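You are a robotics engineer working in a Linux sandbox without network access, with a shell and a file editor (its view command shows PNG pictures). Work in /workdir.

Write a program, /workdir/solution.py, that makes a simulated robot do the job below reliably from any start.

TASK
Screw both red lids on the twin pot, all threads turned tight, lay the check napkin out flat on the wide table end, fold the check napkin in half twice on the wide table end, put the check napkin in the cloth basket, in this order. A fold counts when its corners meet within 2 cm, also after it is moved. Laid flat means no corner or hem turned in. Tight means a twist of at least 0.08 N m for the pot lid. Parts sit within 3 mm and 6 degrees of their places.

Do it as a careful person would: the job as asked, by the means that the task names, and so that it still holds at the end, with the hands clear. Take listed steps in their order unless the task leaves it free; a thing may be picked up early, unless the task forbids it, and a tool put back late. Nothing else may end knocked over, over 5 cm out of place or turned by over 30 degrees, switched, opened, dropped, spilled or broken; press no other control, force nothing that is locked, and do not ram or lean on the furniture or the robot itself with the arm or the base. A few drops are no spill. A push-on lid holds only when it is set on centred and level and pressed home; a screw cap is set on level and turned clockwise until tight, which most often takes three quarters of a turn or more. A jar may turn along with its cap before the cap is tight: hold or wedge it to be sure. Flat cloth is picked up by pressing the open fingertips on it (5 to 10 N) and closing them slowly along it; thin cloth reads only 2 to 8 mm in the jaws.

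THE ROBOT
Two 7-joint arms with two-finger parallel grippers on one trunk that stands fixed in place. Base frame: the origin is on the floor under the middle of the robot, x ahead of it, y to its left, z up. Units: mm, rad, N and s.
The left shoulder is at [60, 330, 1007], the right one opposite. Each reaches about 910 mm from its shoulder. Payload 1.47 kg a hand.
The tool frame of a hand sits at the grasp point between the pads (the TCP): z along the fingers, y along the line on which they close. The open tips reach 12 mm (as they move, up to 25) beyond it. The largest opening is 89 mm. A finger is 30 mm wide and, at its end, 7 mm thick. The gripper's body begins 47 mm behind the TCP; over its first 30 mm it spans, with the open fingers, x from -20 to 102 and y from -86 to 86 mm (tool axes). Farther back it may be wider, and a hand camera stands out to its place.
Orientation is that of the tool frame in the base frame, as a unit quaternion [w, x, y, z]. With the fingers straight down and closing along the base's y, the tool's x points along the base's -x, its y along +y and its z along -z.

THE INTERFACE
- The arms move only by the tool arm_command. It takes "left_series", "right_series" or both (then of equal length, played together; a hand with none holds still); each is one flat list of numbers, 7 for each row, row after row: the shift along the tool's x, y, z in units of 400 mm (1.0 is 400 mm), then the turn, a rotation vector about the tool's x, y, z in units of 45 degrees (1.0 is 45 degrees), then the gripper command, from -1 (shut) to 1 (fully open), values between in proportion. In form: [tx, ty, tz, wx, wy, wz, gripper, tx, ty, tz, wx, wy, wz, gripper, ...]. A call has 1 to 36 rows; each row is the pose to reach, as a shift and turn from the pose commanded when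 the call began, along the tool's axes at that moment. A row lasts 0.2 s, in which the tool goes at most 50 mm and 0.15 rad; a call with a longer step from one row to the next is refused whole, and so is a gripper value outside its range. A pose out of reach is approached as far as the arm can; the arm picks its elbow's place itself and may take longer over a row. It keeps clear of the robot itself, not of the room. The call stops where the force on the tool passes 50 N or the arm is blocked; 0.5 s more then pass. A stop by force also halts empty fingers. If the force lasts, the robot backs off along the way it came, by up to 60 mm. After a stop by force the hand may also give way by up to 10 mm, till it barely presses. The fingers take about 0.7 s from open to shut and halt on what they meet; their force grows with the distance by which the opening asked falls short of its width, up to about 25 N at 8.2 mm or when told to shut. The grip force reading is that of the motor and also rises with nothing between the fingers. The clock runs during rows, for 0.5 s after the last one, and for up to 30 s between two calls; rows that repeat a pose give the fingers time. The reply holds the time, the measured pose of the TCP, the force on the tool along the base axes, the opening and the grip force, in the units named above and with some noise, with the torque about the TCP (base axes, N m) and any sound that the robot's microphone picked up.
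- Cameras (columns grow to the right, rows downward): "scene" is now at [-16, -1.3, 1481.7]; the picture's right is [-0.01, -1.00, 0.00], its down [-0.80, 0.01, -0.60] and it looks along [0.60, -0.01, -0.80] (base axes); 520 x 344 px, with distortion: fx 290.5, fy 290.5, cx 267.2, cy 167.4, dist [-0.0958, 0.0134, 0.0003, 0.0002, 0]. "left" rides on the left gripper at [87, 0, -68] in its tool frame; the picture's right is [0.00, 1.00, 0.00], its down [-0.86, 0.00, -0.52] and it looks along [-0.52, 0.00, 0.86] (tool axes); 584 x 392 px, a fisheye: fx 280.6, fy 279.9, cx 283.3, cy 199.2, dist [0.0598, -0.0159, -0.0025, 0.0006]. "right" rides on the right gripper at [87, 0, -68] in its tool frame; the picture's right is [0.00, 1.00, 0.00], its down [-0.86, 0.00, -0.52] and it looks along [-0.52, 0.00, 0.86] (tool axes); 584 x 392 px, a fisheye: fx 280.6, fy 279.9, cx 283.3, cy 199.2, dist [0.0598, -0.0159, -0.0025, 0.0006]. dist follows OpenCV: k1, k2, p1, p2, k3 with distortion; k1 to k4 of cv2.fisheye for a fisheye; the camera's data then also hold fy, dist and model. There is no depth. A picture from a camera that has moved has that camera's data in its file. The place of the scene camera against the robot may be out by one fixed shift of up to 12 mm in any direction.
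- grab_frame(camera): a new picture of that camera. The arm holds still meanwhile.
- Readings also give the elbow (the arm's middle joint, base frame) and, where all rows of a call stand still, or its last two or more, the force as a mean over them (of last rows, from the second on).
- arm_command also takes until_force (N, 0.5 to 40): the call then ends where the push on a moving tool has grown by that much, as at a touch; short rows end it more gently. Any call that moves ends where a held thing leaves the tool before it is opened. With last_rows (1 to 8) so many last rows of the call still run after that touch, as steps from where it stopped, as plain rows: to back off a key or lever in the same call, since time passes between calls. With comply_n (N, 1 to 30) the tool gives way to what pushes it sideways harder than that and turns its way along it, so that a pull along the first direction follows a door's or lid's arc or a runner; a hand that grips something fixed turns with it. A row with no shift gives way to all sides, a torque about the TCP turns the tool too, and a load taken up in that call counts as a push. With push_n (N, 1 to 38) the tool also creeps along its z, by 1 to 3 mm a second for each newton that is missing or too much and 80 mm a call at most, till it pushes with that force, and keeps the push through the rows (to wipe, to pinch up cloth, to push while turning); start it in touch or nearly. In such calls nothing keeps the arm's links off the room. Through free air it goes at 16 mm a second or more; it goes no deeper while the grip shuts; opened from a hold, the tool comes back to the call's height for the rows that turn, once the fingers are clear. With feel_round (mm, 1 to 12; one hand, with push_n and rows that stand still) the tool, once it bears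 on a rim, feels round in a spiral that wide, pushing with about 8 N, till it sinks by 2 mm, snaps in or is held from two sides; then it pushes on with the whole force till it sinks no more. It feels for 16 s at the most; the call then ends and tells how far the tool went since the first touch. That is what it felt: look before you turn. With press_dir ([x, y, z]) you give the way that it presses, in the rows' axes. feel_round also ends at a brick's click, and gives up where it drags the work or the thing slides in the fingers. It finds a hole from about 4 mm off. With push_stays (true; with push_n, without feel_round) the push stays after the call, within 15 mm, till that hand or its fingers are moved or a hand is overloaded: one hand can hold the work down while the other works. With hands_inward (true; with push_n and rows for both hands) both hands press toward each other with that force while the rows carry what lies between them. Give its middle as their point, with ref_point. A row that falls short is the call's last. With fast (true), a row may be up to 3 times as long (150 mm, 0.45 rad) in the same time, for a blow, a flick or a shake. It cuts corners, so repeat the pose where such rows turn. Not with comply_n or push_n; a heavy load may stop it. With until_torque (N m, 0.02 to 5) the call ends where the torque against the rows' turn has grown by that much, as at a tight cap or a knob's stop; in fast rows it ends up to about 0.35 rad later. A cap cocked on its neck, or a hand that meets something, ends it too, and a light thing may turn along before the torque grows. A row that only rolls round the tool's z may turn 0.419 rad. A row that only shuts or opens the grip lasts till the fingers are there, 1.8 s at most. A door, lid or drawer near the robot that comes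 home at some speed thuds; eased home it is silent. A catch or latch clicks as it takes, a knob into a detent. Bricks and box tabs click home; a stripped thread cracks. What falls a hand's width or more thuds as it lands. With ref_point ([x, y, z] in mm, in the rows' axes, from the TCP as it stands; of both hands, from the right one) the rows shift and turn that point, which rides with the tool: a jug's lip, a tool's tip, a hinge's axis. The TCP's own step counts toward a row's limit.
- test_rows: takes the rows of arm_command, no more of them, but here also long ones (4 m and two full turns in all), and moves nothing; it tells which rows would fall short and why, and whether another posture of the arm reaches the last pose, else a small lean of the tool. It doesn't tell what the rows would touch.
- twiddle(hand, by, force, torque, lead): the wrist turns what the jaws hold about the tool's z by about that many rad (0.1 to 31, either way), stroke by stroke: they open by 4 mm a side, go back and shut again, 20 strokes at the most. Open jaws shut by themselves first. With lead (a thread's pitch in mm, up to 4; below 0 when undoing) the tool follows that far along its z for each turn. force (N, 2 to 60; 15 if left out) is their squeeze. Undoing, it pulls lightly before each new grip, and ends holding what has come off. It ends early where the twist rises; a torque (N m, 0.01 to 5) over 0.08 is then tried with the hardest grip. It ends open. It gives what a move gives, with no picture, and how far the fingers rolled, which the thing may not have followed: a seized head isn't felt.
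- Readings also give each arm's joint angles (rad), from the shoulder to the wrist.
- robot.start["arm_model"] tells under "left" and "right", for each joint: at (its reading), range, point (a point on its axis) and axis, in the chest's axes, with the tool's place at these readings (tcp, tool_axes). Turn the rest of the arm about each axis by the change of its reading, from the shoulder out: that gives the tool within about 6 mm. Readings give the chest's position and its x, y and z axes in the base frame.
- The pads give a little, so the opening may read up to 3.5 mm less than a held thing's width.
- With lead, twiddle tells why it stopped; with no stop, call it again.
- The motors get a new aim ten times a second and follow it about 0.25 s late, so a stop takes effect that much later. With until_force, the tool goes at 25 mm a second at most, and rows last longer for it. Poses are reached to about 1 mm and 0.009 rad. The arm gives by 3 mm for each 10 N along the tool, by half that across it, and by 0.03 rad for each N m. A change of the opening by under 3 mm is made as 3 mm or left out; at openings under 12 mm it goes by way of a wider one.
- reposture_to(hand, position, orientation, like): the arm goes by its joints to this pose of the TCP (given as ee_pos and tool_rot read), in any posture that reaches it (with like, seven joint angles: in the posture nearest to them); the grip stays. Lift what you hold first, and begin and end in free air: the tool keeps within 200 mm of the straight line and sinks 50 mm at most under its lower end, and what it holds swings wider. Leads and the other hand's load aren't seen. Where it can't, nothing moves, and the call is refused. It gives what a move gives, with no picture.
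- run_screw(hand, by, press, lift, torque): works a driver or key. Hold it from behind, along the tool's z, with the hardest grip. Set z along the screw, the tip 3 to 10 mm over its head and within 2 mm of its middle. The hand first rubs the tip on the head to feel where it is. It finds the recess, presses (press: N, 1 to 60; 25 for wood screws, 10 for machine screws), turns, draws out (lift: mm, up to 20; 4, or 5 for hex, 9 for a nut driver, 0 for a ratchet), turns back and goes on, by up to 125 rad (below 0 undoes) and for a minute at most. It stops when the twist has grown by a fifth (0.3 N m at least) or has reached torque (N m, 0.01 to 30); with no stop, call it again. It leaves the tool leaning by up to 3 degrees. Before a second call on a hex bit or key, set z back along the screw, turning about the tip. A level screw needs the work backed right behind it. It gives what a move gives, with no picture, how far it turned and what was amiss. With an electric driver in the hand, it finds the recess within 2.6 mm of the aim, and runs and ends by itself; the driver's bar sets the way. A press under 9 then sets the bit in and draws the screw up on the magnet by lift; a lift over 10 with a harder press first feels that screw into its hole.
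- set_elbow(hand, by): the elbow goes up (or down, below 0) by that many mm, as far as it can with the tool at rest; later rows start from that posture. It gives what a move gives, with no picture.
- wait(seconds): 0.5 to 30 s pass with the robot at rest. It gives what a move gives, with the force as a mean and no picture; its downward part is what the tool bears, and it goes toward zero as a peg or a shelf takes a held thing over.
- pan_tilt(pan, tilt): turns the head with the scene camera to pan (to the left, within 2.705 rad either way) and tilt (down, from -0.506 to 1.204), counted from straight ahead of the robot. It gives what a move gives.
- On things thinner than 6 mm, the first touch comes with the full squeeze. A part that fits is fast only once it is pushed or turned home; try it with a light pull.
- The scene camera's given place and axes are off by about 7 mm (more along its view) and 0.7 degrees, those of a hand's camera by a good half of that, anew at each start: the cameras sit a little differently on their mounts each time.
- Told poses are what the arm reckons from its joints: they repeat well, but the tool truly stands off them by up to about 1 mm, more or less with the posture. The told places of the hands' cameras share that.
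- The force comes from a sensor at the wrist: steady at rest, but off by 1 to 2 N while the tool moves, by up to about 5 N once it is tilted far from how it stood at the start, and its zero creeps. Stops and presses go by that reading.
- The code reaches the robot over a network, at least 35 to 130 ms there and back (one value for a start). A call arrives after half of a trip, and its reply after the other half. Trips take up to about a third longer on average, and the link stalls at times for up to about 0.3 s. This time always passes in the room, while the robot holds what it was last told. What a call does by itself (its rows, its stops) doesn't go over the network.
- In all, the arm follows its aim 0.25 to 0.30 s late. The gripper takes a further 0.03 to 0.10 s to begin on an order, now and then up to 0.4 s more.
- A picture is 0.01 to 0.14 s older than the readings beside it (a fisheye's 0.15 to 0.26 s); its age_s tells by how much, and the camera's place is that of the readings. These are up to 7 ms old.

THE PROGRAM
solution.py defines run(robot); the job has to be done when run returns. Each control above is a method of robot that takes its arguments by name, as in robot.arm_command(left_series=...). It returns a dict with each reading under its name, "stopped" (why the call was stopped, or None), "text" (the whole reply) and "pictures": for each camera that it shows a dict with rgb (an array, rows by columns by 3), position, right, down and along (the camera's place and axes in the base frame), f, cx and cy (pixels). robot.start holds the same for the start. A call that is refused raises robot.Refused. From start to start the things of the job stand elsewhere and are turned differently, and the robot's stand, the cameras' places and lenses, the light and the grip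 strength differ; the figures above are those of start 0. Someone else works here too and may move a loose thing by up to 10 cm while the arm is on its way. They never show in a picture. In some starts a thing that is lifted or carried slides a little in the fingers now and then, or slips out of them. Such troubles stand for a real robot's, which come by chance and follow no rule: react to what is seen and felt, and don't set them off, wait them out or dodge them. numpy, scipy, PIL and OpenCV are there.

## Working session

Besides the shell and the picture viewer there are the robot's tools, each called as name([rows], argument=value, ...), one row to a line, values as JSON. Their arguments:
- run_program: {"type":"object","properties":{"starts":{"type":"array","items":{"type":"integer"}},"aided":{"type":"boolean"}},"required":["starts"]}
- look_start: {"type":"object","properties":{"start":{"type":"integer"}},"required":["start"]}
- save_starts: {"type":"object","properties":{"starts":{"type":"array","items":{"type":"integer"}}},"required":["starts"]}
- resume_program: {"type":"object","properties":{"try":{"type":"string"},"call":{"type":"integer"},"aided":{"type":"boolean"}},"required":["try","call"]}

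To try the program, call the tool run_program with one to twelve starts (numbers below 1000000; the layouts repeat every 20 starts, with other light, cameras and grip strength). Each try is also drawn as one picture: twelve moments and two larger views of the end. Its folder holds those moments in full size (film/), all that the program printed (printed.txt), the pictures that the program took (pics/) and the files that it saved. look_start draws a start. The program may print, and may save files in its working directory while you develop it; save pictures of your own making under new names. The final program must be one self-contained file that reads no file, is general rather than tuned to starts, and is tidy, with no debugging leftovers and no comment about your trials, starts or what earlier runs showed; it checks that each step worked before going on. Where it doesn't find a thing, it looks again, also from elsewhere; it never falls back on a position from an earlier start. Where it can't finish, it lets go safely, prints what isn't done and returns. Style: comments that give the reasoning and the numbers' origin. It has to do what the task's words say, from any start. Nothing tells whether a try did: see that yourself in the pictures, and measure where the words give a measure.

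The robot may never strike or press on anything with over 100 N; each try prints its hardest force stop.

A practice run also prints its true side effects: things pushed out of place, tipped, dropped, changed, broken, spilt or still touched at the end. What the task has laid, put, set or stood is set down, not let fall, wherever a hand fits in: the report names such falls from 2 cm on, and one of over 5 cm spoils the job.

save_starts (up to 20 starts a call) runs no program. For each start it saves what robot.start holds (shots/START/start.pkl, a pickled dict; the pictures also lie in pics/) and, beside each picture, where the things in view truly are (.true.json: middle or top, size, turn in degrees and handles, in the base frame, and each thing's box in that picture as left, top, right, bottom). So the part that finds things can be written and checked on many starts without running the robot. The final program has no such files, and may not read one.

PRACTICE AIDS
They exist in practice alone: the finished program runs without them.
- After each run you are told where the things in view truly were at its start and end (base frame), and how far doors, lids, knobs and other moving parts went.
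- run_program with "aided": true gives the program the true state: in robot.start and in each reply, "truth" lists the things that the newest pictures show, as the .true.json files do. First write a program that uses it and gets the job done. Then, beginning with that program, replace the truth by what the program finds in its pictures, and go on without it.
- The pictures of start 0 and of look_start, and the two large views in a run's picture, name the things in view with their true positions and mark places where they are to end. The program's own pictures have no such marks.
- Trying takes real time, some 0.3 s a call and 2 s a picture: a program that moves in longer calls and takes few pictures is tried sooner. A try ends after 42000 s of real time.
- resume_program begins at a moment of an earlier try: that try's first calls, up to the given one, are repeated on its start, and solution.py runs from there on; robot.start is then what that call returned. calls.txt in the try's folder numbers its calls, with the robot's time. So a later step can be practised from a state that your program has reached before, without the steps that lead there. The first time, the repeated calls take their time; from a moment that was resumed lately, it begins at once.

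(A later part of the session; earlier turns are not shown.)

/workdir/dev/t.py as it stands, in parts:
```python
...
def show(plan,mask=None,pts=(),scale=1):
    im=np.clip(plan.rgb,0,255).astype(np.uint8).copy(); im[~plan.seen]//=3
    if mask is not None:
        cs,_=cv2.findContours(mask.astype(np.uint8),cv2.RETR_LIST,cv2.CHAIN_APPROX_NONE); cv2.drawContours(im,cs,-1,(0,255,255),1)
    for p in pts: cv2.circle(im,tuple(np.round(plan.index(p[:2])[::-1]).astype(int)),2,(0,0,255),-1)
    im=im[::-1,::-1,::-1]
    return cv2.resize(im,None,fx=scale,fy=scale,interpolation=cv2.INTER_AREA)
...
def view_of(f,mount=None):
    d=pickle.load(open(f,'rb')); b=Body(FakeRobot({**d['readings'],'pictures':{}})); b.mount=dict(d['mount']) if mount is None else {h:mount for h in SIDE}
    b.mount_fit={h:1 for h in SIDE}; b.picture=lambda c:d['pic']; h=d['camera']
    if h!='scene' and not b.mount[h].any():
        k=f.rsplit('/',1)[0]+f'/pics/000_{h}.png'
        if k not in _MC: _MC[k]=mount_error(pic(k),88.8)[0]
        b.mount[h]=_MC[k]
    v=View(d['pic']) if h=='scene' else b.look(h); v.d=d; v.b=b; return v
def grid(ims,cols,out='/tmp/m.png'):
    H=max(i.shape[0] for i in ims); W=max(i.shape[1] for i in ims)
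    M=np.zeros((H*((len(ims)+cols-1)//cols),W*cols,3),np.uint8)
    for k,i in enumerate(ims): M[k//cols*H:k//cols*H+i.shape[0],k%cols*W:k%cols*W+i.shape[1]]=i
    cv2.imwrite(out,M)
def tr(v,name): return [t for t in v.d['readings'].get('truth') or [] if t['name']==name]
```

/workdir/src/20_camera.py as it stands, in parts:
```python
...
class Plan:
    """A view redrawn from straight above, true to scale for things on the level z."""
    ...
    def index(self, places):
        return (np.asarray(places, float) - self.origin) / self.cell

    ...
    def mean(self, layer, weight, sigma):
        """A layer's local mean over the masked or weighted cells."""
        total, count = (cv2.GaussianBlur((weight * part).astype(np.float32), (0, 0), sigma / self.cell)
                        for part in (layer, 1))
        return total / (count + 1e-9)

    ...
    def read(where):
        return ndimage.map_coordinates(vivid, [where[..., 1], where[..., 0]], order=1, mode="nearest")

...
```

View /tmp/m.png

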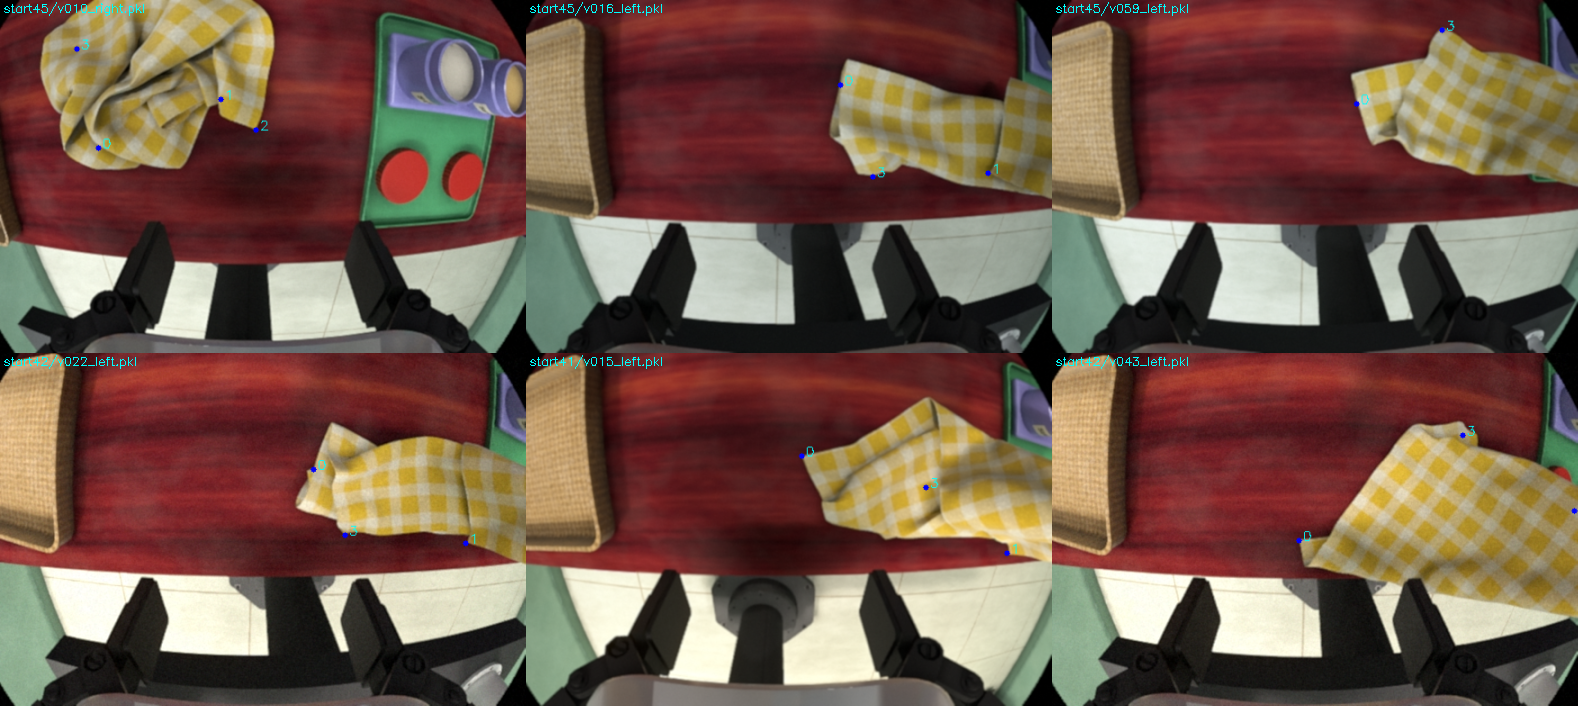

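```bash
cd /workdir; cat > /tmp/a.py <<'E'
exec(open('/workdir/dev/t.py').read())
v=view_of('runs/034_start45/v101_right.pkl'); c=np.array(tr(v,'check napkin')[0]['own_corners'])
p=Plan(v,c.mean(0),(160,230),722,0.5); a=show(p,None,c)
v=view_of('runs/034_start45/v104_left.pkl'); p=Plan(v,c[3]+[-70,-70,0],(160,160),722,0.5); b=show(p,None,c)
cv2.imwrite('/tmp/m.png',np.hstack([a,b]))
E
python3 /tmp/a.py; python3 -c "import mujoco" ; nproc; pip list 2>/dev/null | wc -l; pip list 2>/dev/null | head -30 | tr '\n' ' '; which gcc cc g++ clang
```

```text
2
0which: no gcc in (/usr/local/sbin:/usr/local/bin:/usr/sbin:/usr/bin:/sbin:/bin)
which: no cc in (/usr/local/sbin:/usr/local/bin:/usr/sbin:/usr/bin:/sbin:/bin)
which: no g++ in (/usr/local/sbin:/usr/local/bin:/usr/sbin:/usr/bin:/sbin:/bin)
which: no clang in (/usr/local/sbin:/usr/local/bin:/usr/sbin:/usr/bin:/sbin:/bin)
```

View /tmp/m.png

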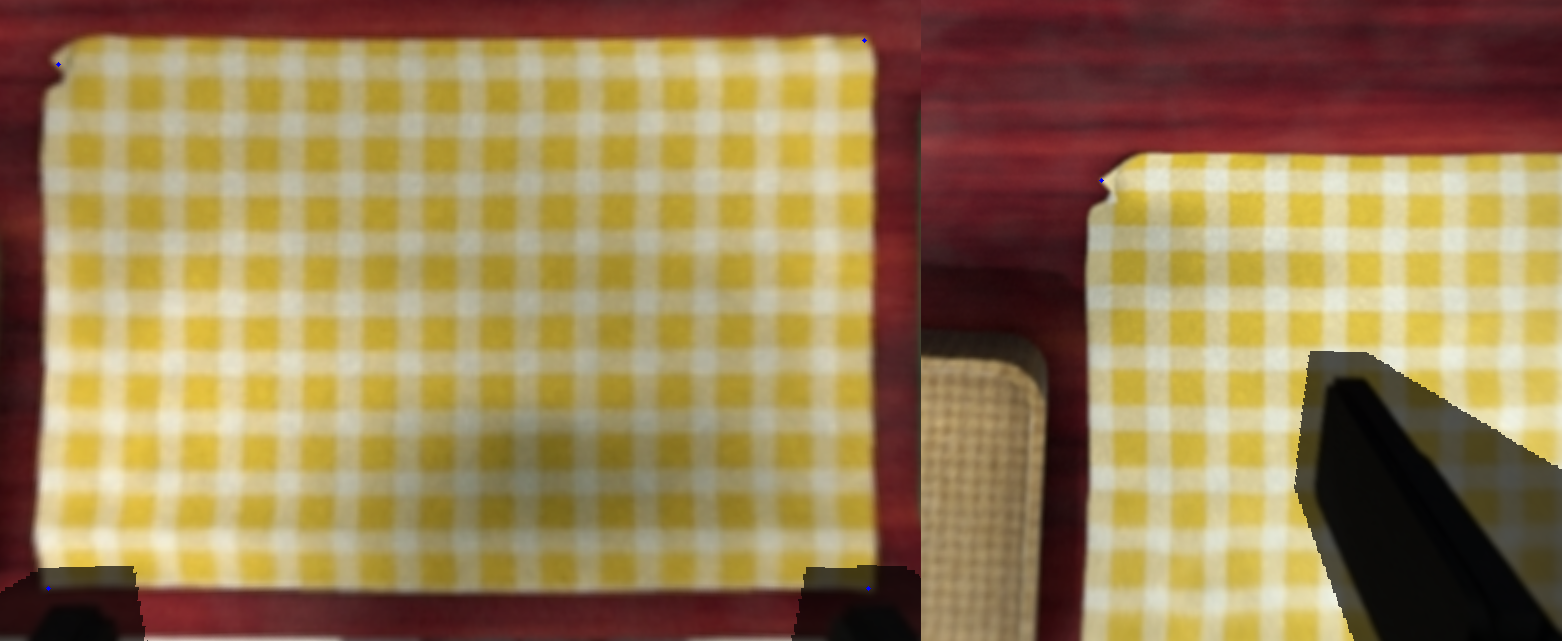

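```bash
cd /workdir; cat > dev/sv.py <<'E'
import sys
exec(open('/workdir/dev/t.py').read())
# sv.py cols scale files: plan views of the napkin with true corners
ims=[]
for f in sys.argv[3:]:
    v=view_of(f); t=tr(v,'check napkin'); sc=float(sys.argv[2])
    if v.d['camera']=='scene': im=cv2.resize(v.rgb[:260,100:440,::-1],None,fx=1.6*sc,fy=1.6*sc)
    else:
        c=np.array(t[0]['own_corners']) if t else []; p=Plan(v,t[0]['centre'] if t else v.place,(170,260),722,1/sc); im=np.ascontiguousarray(show(p,None,c,1))
        for k,q in enumerate(c): cv2.putText(im,str(k),tuple((np.array(im.shape[1::-1])-p.index(q[:2])[::-1]+3).astype(int).tolist()),0,0.45,(255,255,0))
    im=np.ascontiguousarray(im); cv2.putText(im,f[5:],(3,12),0,0.4,(255,255,0)); ims.append(im)
grid(ims,int(sys.argv[1]))
E
R=runs/034_start; python3 dev/sv.py 3 1.0 ${R}45/v069_right.pkl ${R}41/v025_right.pkl ${R}42/v053_right.pkl ${R}42/v203_right.pkl ${R}45/v078_right.pkl ${R}41/v034_right.pkl ${R}41/v052_right.pkl ${R}41/v061_right.pkl ${R}41/v070_right.pkl
```

```text
(no output)
```

View /tmp/m.png

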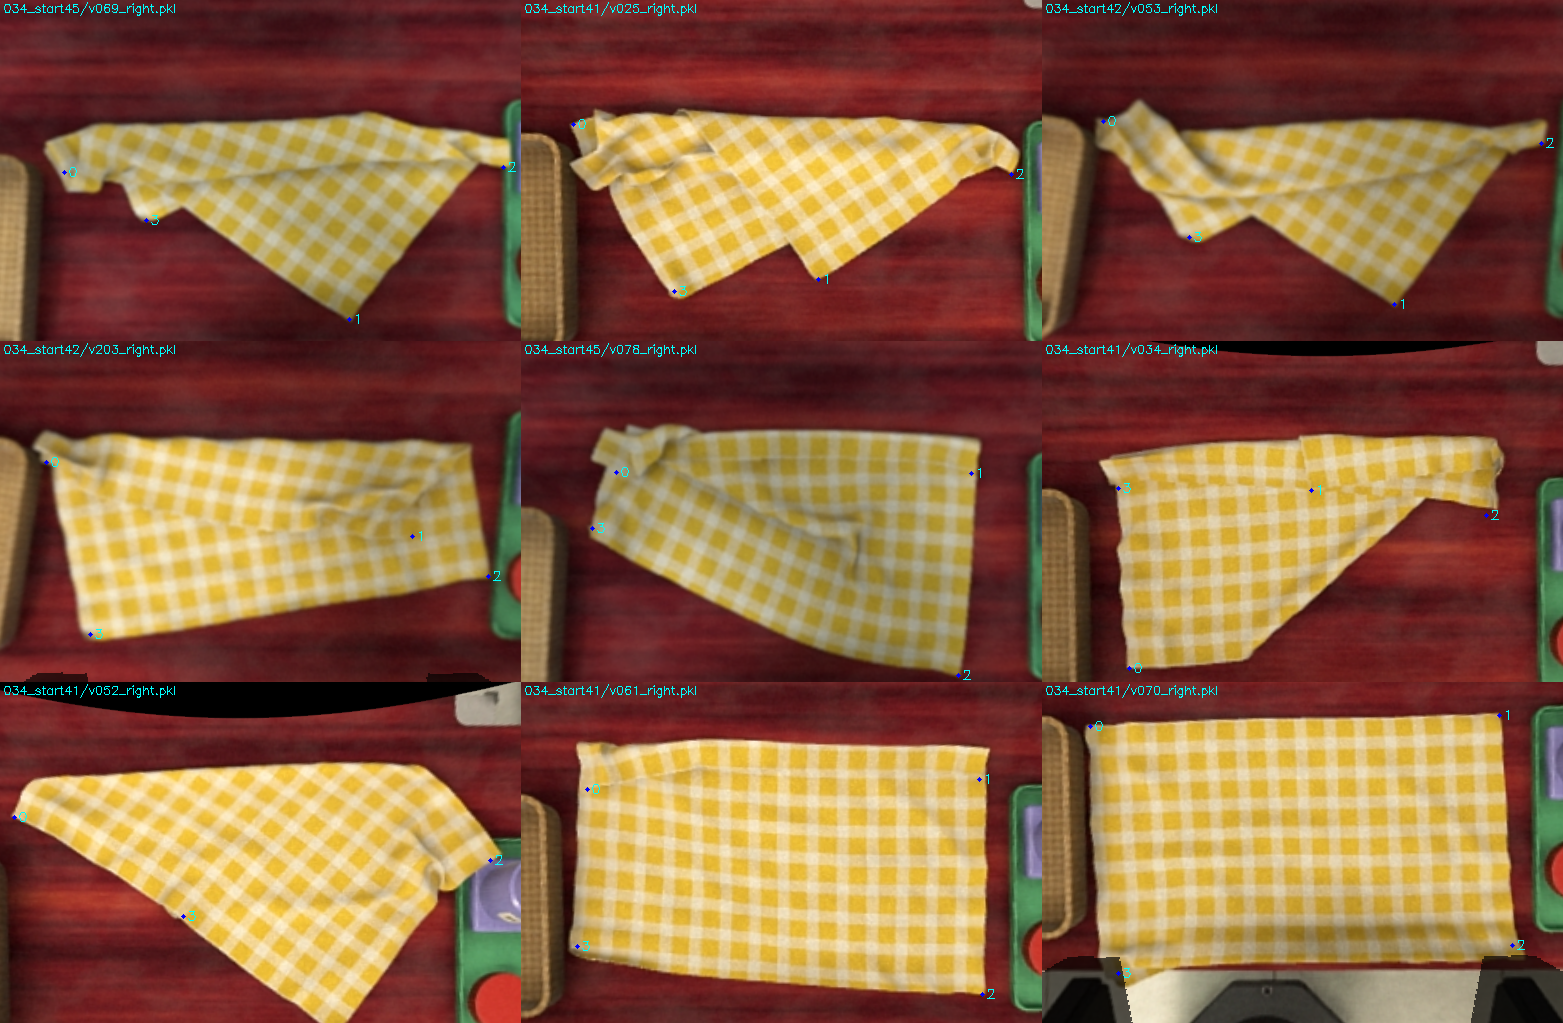

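```bash
cd /workdir && wc -l src/*.py dev/*.py dev/*.sh && cat src/10_head.py src/20_camera.py src/30_body.py
```

```text
    66 src/10_head.py
   177 src/20_camera.py
   244 src/30_body.py
    92 src/35_survey.py
   137 src/40_lidvision.py
   160 src/45_lids.py
   117 src/50_napvision.py
   228 src/60_spread.py
    74 src/70_fold.py
    47 src/80_basket.py
   157 dev/base.py
    10 dev/c1.py
    50 dev/cal.py
    12 dev/cal2.py
    26 dev/col.py
    18 dev/e1.py
     9 dev/e10.py
    14 dev/e2.py
    16 dev/e3.py
    15 dev/e4.py
     9 dev/e5.py
    19 dev/e6.py
    27 dev/e7.py
    12 dev/e8.py
    26 dev/e9.py
    80 dev/hook.py
     3 dev/l1.py
    16 dev/mont.py
    20 dev/n1.py
     6 dev/n2.py
    24 dev/n3.py
     7 dev/n4.py
    12 dev/n5.py
    11 dev/raw.py
     9 dev/s1.py
    12 dev/sv.py
    33 dev/t.py
     4 dev/v.py
     2 dev/build.sh
     3 dev/lg.sh
     3 dev/lg2.sh
     2 dev/mk.sh
     4 dev/rb.sh
  2013 total
"""Screw the lids on the twin pot, then spread, fold and put away the check napkin.

Lengths are mm, angles degrees unless named otherwise; places are in the base frame.
"""
from contextlib import suppress
from dataclasses import dataclass, replace
from itertools import combinations, permutations

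import cv2
import numpy as np
from scipy import ndimage
from scipy.optimize import least_squares
from scipy.spatial.transform import Rotation

# Sizes of the furniture and the things, as measured. Their places are always looked for.
TABLE_Z = 720.0                    # height of the table top
TABLE_DEPTH = 360.0                # of the wide table end, front to back
TRAY_FLOOR, TRAY_HEIGHT = 4.0, 12.0
LID_RADIUS, LID_HEIGHT = 29.0, 14.0
RIM_RADIUS = 24.4                  # middle of the thin rim of a pot's neck
RIM_Z = TABLE_Z + TRAY_FLOOR + 70.0
NECK_SPACING = 82.0
BASKET_SIZE, BASKET_HEIGHT, BASKET_FLOOR = np.array([260.0, 200.0]), 35.0, 4.0
LONG, SHORT = 410.0, 273.0         # the napkin's hems
DIAGONAL = float(np.hypot(LONG, SHORT))

# The robot.
SIDE = {"left": 1, "right": -1}    # sign of y on that hand's side
OTHER = {"left": "right", "right": "left"}
OPEN = 89.0
TIP = 25.0                         # the fingertips lie this far past the TCP up to 60 mm of opening
FINGER_WIDTH, FINGER_THICKNESS = 30.0, 7.0


class Setback(Exception):
    """A step did not work; the caller looks again and retries."""


def unit(vector):
    vector = np.asarray(vector, float)
    return vector / np.linalg.norm(vector)


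def heading(angle):
    """Level unit vector(s) at that angle from the base's x."""
    angle = np.radians(angle)
    return np.stack([np.cos(angle), np.sin(angle)], -1)


def bearing(vector):
    return float(np.degrees(np.arctan2(vector[1], vector[0])))


def across(vector):
    """The level vector a quarter turn to the left."""
    return np.array([-vector[1], vector[0]])


def distance(a, b):
    return float(np.linalg.norm(np.subtract(a, b)))


def above(place, height):
    """The point that high over the table top."""
    return np.array([place[0], place[1], TABLE_Z + height])


# ---------------------------------------------------------------- cameras

# A hand camera's nominal mount in the tool frame: its place, and its right, down and along.
MOUNT_PLACE = np.array([87.0, 0.0, -68.0])
MOUNT_PITCH = 31.2
MOUNT_AXES = Rotation.from_euler("y", -MOUNT_PITCH, degrees=True).apply([[0, 1, 0], [-1, 0, 0], [0, 0, 1]])


class View:
    """A picture with its lens and the camera's place."""

    def __init__(self, picture, place=None, axes=None):
        self.rgb = picture["rgb"]
        self.place = np.array(picture["position"] if place is None else place, float)
        self.axes = np.array([picture[k] for k in ("right", "down", "along")] if axes is None else axes, float)
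        self.focal = np.array([picture["f"], picture.get("fy", picture["f"])])
        self.centre = np.array([picture["cx"], picture["cy"]])
        self.dist = np.array(picture["dist"], float)
        self.fisheye = picture["model"] == "fisheye"
        # Pixels that show the room. The fisheye goes dark 310 px from its centre.
        rows, columns = np.indices(self.rgb.shape[:2])
        self.clear = (np.hypot(columns - self.centre[0], rows - self.centre[1]) < 310).astype(np.uint8)

    def project(self, points):
        x, y, z = np.moveaxis((np.asarray(points, float) - self.place) @ self.axes.T, -1, 0)
        k = self.dist
        if self.fisheye:
            radius = np.hypot(x, y) + 1e-9
            angle = np.arctan2(radius, z)
            scale = angle * np.polyval([k[3], k[2], k[1], k[0], 1], angle ** 2) / radius
            u, v = x * scale, y * scale
        else:
            x, y = x / np.maximum(z, 1e-3), y / np.maximum(z, 1e-3)
            r2 = x * x + y * y
            scale = np.polyval([k[4], k[1], k[0], 1], r2)
            u = x * scale + 2 * k[2] * x * y + k[3] * (r2 + 2 * x * x)
            v = y * scale + 2 * k[3] * x * y + k[2] * (r2 + 2 * y * y)
        return np.stack([u, v], -1) * self.focal + self.centre

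    def sample(self, points):
        """Colours at a 2-D array of points, and whether each of them is in sight."""
        pixels = np.clip(self.project(points), -1e4, 1e4).astype(np.float32)
        rgb = cv2.remap(self.rgb.astype(np.float32), pixels, None, cv2.INTER_LINEAR)
        return rgb, cv2.remap(self.clear, pixels, None, cv2.INTER_NEAREST) > 0

    def onto(self, points, z):
        """Where the sight lines through these points meet the level z."""
        rays = np.asarray(points, float) - self.place
        return (self.place + rays * (z - self.place[2]) / rays[..., 2:])[..., :2]


class Plan:
    """A view redrawn from straight above, true to scale for things on the level z."""

    def __init__(self, view, centre, half, z, cell=1.0):
        self.view, self.z, self.cell = view, z, cell
        half = np.broadcast_to(half, 2)
        self.origin = np.asarray(centre[:2], float) - half
        self.xy = self.origin + cell * np.moveaxis(np.indices((2 * half / cell).astype(int) + 1), 0, -1)
        self.rgb, self.seen = view.sample(np.dstack([self.xy, np.full(self.xy.shape[:2], z)]))
        # Log ratios to green depend little on light and shade, and a camera's cast shifts them
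        # by under 0.08. (redness, blueness): table (1.0, 0.1), tray (-0.7, -0.4), basket
        # (0.2, -0.4), napkin from white (0, -0.1) to yellow (0.15, -0.9). The 4 tames dark noise.
        logs = np.log(cv2.GaussianBlur(self.rgb, (0, 0), 0.8) + 4)
        self.redness, self.blueness = logs[..., 0] - logs[..., 1], logs[..., 2] - logs[..., 1]

    def index(self, places):
        return (np.asarray(places, float) - self.origin) / self.cell

    def at(self, layer, places):
        """A layer's values at these places; zero off the plan."""
        return ndimage.map_coordinates(layer.astype(np.float32), np.moveaxis(self.index(places), -1, 0), order=1)

    def inside(self, polygon):
        """Mask of the convex hull of these places."""
        mask = np.zeros(self.seen.shape, np.uint8)
        hull = cv2.convexHull(np.round(self.index(polygon)[:, ::-1]).astype(np.int32))
        return cv2.fillConvexPoly(mask, hull, 1) > 0

    def disc(self, diameter):
        size = 2 * int(diameter / self.cell / 2) + 1
        return cv2.getStructuringElement(cv2.MORPH_ELLIPSE, (size, size))

    def opened(self, mask, diameter):
        return cv2.morphologyEx(mask.astype(np.uint8), cv2.MORPH_OPEN, self.disc(diameter)) > 0

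    def closed(self, mask, diameter):
        return cv2.morphologyEx(mask.astype(np.uint8), cv2.MORPH_CLOSE, self.disc(diameter)) > 0

    def grown(self, mask, by):
        return cv2.dilate(mask.astype(np.uint8), self.disc(2 * by)) > 0

    def shrunk(self, mask, by):
        return ~self.grown(~mask, by)

    def mean(self, layer, weight, sigma):
        """A layer's local mean over the masked or weighted cells."""
        total, count = (cv2.GaussianBlur((weight * part).astype(np.float32), (0, 0), sigma / self.cell)
                        for part in (layer, 1))
        return total / (count + 1e-9)

    def area(self, mask):
        return float(mask.sum()) * self.cell ** 2


def best_patch(mask, weight=None):
    """The connected part of a mask that holds the most weight (or area)."""
    labels, count = ndimage.label(mask)
    if not count:
        return mask
    return labels == 1 + np.argmax(ndimage.sum(mask if weight is None else weight, labels, range(1, count + 1)))


def mounted_view(picture, error):
    """A hand camera's view in the tool frame; error is its mount's shift (mm) and turn (rad)."""
    return View(picture, MOUNT_PLACE + error[:3], Rotation.from_rotvec(error[3:]).apply(MOUNT_AXES))


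def finger_outline(opening):
    """Points on the open fingers' silhouette, the edges' directions and a point inside (tool frame).

    The four edges of a finger: its end, the end and the rear side of its pad, and its back."""
    face = opening / 2 + 1.3       # the pad's rounded border lies this far behind its face
    edges = [((15, face + 2, 11), (15, face + 5, 11), 4),
             ((12, face + 0.25, 12), (-10, face + 0.25, 12), 10),
             ((-15, face - 0.15, 8), (-15, face - 0.15, -14), 10),
             ((15, face + 7.5, 10), (15, face + 7.5, -1), 7)]
    rows = [np.array([point, unit(np.subtract(end, start)), (0, face + 2, 0)]) * [1, side, 1]
            for side in (1, -1) for start, end, count in edges for point in np.linspace(start, end, count)]
    return np.moveaxis(np.array(rows), 1, 0)


def find_finger_edges(picture, opening, error, search):
    """Where the fingers' outline shows in a picture: pixels, outward normals and which are good."""
    view = mounted_view(picture, error)
    points, directions, inner = finger_outline(opening)
    pixels = view.project(points)
    normals = (view.project(points + directions) - pixels)[:, ::-1] * [1, -1]
    normals /= np.linalg.norm(normals, axis=1, keepdims=True)
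    normals *= np.sign(((pixels - view.project(inner)) * normals).sum(1))[:, None]
    # The fingers are dark and grey; everything behind them is brighter or more colourful.
    rgb = view.rgb.astype(np.float32)
    vivid = ndimage.gaussian_filter(np.sqrt(2 * rgb.max(2) - rgb.min(2)), 0.7)

    def read(where):
        return ndimage.map_coordinates(vivid, [where[..., 1], where[..., 0]], order=1, mode="nearest")

    shifts = np.moveaxis(np.indices((2 * search + 1,) * 2) - search, 0, -1).reshape(-1, 1, 2)
    for finger in (points[:, 1] > 0, points[:, 1] < 0):
        tried, out = pixels[finger] + shifts, normals[finger]
        score = np.clip(read(tried + 1.5 * out) - read(tried - 1.5 * out), -1, 2)
        score -= 0.15 * np.clip(read(tried - 3 * out) - 8, 0, 9)
        pixels[finger] = tried[score.sum(1).argmax()]
    offsets = np.arange(-3, 3.01, 0.1)
    lines = pixels[:, None] + offsets[:, None] * normals[:, None]
    rise = read(lines + 0.8 * normals[:, None]) ** 2 - read(lines - 0.8 * normals[:, None]) ** 2
    best = rise.argmax(1)
    good = (rise.max(1) > 12) & (best > 0) & (best < len(offsets) - 1)
    return lines[np.arange(len(best)), best], normals, good


def mount_error(picture, opening):
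    """How a hand camera really sits, from its own open fingers, and what share of their outline fits.

    Mounts are off by some 4 mm and 0.4 degrees (the weak priors), too much for a lid on its neck."""
    error, points = np.zeros(6), finger_outline(opening)[0]
    for search in (24, 0):
        pixels, normals, good = find_finger_edges(picture, opening, error, search)

        def misfit(guess):
            gaps = ((mounted_view(picture, guess).project(points) - pixels) * normals).sum(1)
            return np.concatenate([good * gaps, guess[:3] / 4, guess[3:] / 0.005])

        error = least_squares(misfit, error, loss="cauchy", f_scale=0.5 + search / 8,
                              x_scale=[1, 1, 1, 0.005, 0.005, 0.005]).x
    return error, np.mean(good & (np.abs(misfit(error)[:len(good)]) < 0.7))

# ---------------------------------------------------------------- the arms

FINGERS_DOWN = Rotation.from_euler("y", 180, degrees=True)
ROW_SHIFT, ROW_TURN, ROW_ROLL, CALL_ROWS = 45.0, 7.8, 22.0, 36    # a little under the interface's limits
WRIST_BEHIND, WRIST_ASIDE = 247.0, 76.0    # the wrist's centre from the TCP, by the arm model
WRIST_REACH = 625.0                        # the straight arm has 649; the rest keeps the elbow bent


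@dataclass(frozen=True)
class Pose:
    """Where a hand's fingertips are, and how it is turned and opened.

    At yaw 180 the jaws close along y and the camera is on the far side; the last joint allows
    about 175 degrees either way of the arm's bearing plus 180, so yaw isn't wrapped. lean is a
    level vector: how many degrees the fingers point that way off straight down."""
    tip: np.ndarray
    yaw: float = 180.0
    lean: tuple = (0.0, 0.0)
    opening: float = 0.0

    @property
    def rotation(self):
        swing = Rotation.from_rotvec([self.lean[1], -self.lean[0], 0], degrees=True)
        return swing * Rotation.from_euler("z", self.yaw, degrees=True) * FINGERS_DOWN

    @property
    def tcp(self):
        return self.tip - self.rotation.apply([0, 0, TIP])

    def shifted(self, by):
        return replace(self, tip=self.tip + by)

    def toward(self, goal, share):
        def mix(a, b):
            return np.add(a, share * np.subtract(b, a))
        return Pose(mix(self.tip, goal.tip), float(mix(self.yaw, goal.yaw)), mix(self.lean, goal.lean),
                    float(mix(self.opening, goal.opening)))


def shoulder(hand):
    return np.array([60.0, 330.0 * SIDE[hand], 1007.0])


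def parked(hand):
    """To the side, out of the other hand's and the head's way."""
    return Pose(above((350, 440 * SIDE[hand]), 240), opening=OPEN)


def arm_bearing(hand, place):
    return bearing(np.subtract(place[:2], shoulder(hand)[:2]))


def within_reach(hand, pose):
    along = pose.rotation.apply([0, 0, 1])
    offset = pose.tcp - WRIST_BEHIND * along - shoulder(hand)
    aside = np.linalg.norm(np.cross(offset, along)) - WRIST_ASIDE
    return np.hypot(offset @ along, aside) <= WRIST_REACH


def leaning(hand, pose, direction=None):
    """The pose, leant along direction (else away from the shoulder) just enough to be reached."""
    direction = heading(arm_bearing(hand, pose.tip)) if direction is None else np.asarray(direction)
    for extra in range(0, 66, 2):
        leant = replace(pose, lean=np.add(pose.lean, extra * direction))
        if within_reach(hand, leant):
            return leant
    raise Setback("out of the arm's reach")


def jaw_yaw(closing, near):
    """Of the yaws at which the jaws close along that level vector, the one next to near."""
    yaw = bearing(closing) - 90
    return yaw + 180 * round((near - yaw) / 180)


class Body:
    """The robot in terms of fingertip poses, with its latest readings."""

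    def __init__(self, robot):
        self.robot = robot
        self.readings = dict(robot.start)
        self.asked = {hand: min(self.opening(hand), OPEN) for hand in SIDE}
        self.mount = {hand: np.zeros(6) for hand in SIDE}
        self.mount_fit = {hand: 0.0 for hand in SIDE}
        for hand in SIDE:
            if hand in robot.start["pictures"]:
                self.calibrate(hand, robot.start["pictures"][hand])

    def opening(self, hand):
        return self.readings[hand + "_opening"]

    def force(self, hand):
        return np.array(self.readings[hand + "_ft_force"])

    def twist(self, hand):
        """Torque that resists a clockwise turn about the vertical, N m."""
        return self.readings[hand + "_ft_torque"][2]

    def pose(self, hand):
        w, *xyz = self.readings[hand + "_tool_rot"]
        rotation = Rotation.from_quat([*xyz, w])
        along = rotation.apply([0, 0, 1])
        level = max(np.hypot(*along[:2]), 1e-9)
        lean = along[:2] / level * np.degrees(np.arctan2(level, -along[2]))
        tip = np.array(self.readings[hand + "_ee_pos"]) + TIP * along
        yaw = np.degrees((Pose(tip, 0.0, lean).rotation.inv() * rotation).as_rotvec() @ [0, 0, -1])
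        # The last joint tells which full turn the yaw is in.
        rough = arm_bearing(hand, tip) + 180 + SIDE[hand] * np.degrees(self.readings[hand + "_joint angles"][6])
        return Pose(tip, yaw + 360 * round((rough - yaw) / 360), lean, self.asked[hand])

    def move(self, paths, step=ROW_SHIFT, rows=1, rest=0, **options):
        """Take each hand through its list of poses, in step with the other.

        A leg has at least rows rows of at most step mm; rest rows then stand still. Returns whether
        a stop asked for in options came; any other stop is a Setback."""
        last = {hand: self.pose(hand) for hand in paths}
        series = {hand: [] for hand in paths}
        for leg in zip(*paths.values()):
            goals = dict(zip(paths, leg))
            count = max(rows, *(self.rows_needed(last[hand], goals[hand], step) for hand in paths))
            for hand in paths:
                series[hand] += [last[hand].toward(goals[hand], (i + 1) / count) for i in range(count)]
            last = goals
        for hand in paths:
            series[hand] += [last[hand]] * rest
        for first in range(0, len(next(iter(series.values()))), CALL_ROWS):
            parts = {hand: poses[first:first + CALL_ROWS] for hand, poses in series.items()}
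            stopped = self.send(parts, options)
            if stopped and "asked" in stopped:
                return True
            if stopped:
                raise Setback(stopped)
        return False

    @staticmethod
    def rows_needed(start, goal, step):
        shift, tilt = distance(start.tip, goal.tip), distance(start.lean, goal.lean)
        only_rolls = shift == 0 and tilt == 0
        turn = (abs(goal.yaw - start.yaw) + tilt) / (ROW_ROLL if only_rolls else ROW_TURN)
        return int(np.ceil(max(shift / step, turn)))

    def send(self, series, options):
        """One call of arm_command, its rows counted from where the tools stand."""
        arguments = {}
        for hand, poses in series.items():
            start = self.pose(hand)
            back = start.rotation.inv()
            rows = [[*back.apply(pose.tcp - start.tcp) / 400, *(back * pose.rotation).as_rotvec() / (np.pi / 4),
                     np.clip(2 * pose.opening / OPEN - 1, -1, 1)] for pose in poses]
            arguments[hand + "_series"] = np.round(rows, 6).ravel().tolist()
        try:
            reply = self.robot.arm_command(**arguments, **options)
        except self.robot.Refused as refusal:
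            raise Setback(str(refusal)) from refusal
        self.readings.update(reply)
        self.asked.update({hand: poses[-1].opening for hand, poses in series.items()})
        if "out of reach" in reply["text"] and not reply["stopped"] and any(
                distance(self.pose(hand).tip, poses[-1].tip) > 12 for hand, poses in series.items()):
            return "the arm fell short"
        return reply["stopped"]

    def go(self, hand, *poses, **how):
        return self.move({hand: poses}, **how)

    def grip(self, hands, opening, **how):
        """Change the opening where the hands stand."""
        self.move({hand: [replace(self.pose(hand), opening=opening)] for hand in hands}, **how)

    def way_to(self, hand, goal):
        """Straight up from the table first, then on to the goal."""
        pose = self.pose(hand)
        return [leaning(hand, replace(pose, tip=above(pose.tip, max(pose.tip[2] - TABLE_Z, 110)))), goal]

    def park(self, *hands):
        paths = {hand: self.way_to(hand, parked(hand)) for hand in hands
                 if distance(self.pose(hand).tip, parked(hand).tip) > 20 or self.opening(hand) < OPEN - 2}
        if paths:
            self.move(paths)
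        for hand in hands:
            self.straighten(hand)

    def straighten(self, hand):
        """Bring the elbow back over the line from shoulder to hand; the hand must be in free air.

        Row by row the elbow wanders sideways, till the first joint would meet its end."""
        joints, pose = self.readings[hand + "_joint angles"], self.pose(hand)
        if abs(joints[2]) > 0.7:
            turn = arm_bearing(hand, pose.tip)
            first, last = SIDE[hand] * np.radians([-turn, pose.yaw - turn - 180])
            with suppress(self.robot.Refused):
                self.readings.update(self.robot.reposture_to(
                    hand=hand, position=self.readings[hand + "_ee_pos"], orientation=self.readings[hand + "_tool_rot"],
                    like=[float(first), 0.2, 0.0, joints[3], 0.0, 1.2, float(last)]))

    def picture(self, camera):
        return self.robot.grab_frame(camera=camera)["pictures"][camera]

    def calibrate(self, hand, picture):
        """Keep the best fit of the camera's mount; a finger before a dark ground fits badly."""
        if self.mount_fit[hand] < 0.9 and self.opening(hand) > OPEN - 2:
            error, fit = mount_error(picture, self.opening(hand))
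            if fit > max(self.mount_fit[hand], 0.5):
                self.mount[hand], self.mount_fit[hand] = error, fit

    def look(self, hand):
        """The hand camera's view, placed by the calibrated mount, with the fingers masked out."""
        picture = self.picture(hand)
        self.calibrate(hand, picture)
        local = mounted_view(picture, self.mount[hand])
        tool = View(picture).axes.T @ MOUNT_AXES
        view = View(picture, self.readings[hand + "_ee_pos"] + tool @ local.place, local.axes @ tool.T)
        half = self.opening(hand) / 2
        end = TIP + 1 - 12 * (2 * half / OPEN) ** 3    # the tips draw back by 13 mm as they open
        for side in (1, -1):
            corners = [(x, side * (half + y), z) for x in (-18, 18)
                       for y, z in ((-1, end), (11, end), (17, end - 16), (-1, -45), (50, -45))]
            cv2.fillConvexPoly(view.clear, cv2.convexHull(local.project(corners).astype(np.int32)), 0)
        return view

    def viewpoint(self, hand, target, height, yaw=180.0, lean=0.0):
        """A pose whose camera is that high over the target and has it in the picture's clear part.

        The fingers hide what lies over 11 degrees below the optical axis, so the target goes 12 above."""
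        for extra in range(0, 60, 4):
            pose = Pose(np.zeros(3), yaw, lean * -heading(yaw) + extra * heading(arm_bearing(hand, target)), OPEN)
            sight = pose.rotation.apply(Rotation.from_euler("y", 12 - MOUNT_PITCH, degrees=True).apply([0, 0, 1]))
            camera = target + sight * height / sight[2]
            pose = pose.shifted(camera - pose.tcp - pose.rotation.apply(MOUNT_PLACE))
            if within_reach(hand, pose):
                return pose
        raise Setback("no viewpoint within reach")

    def look_at(self, hand, target, height, yaw=180.0, lean=0.0, alone=False):
        """A view of the target from a viewpoint; if alone, the other hand parks meanwhile."""
        paths = {hand: self.way_to(hand, self.viewpoint(hand, target, height, yaw, lean))}
        if alone:
            paths[OTHER[hand]] = self.way_to(OTHER[hand], parked(OTHER[hand]))
        # Two rows of rest: the arm lags 0.3 s and the picture another 0.25 s.
        self.move(paths, rest=2)
        view = self.look(hand)
        for moved in paths:
            self.straighten(moved)
        return view
```

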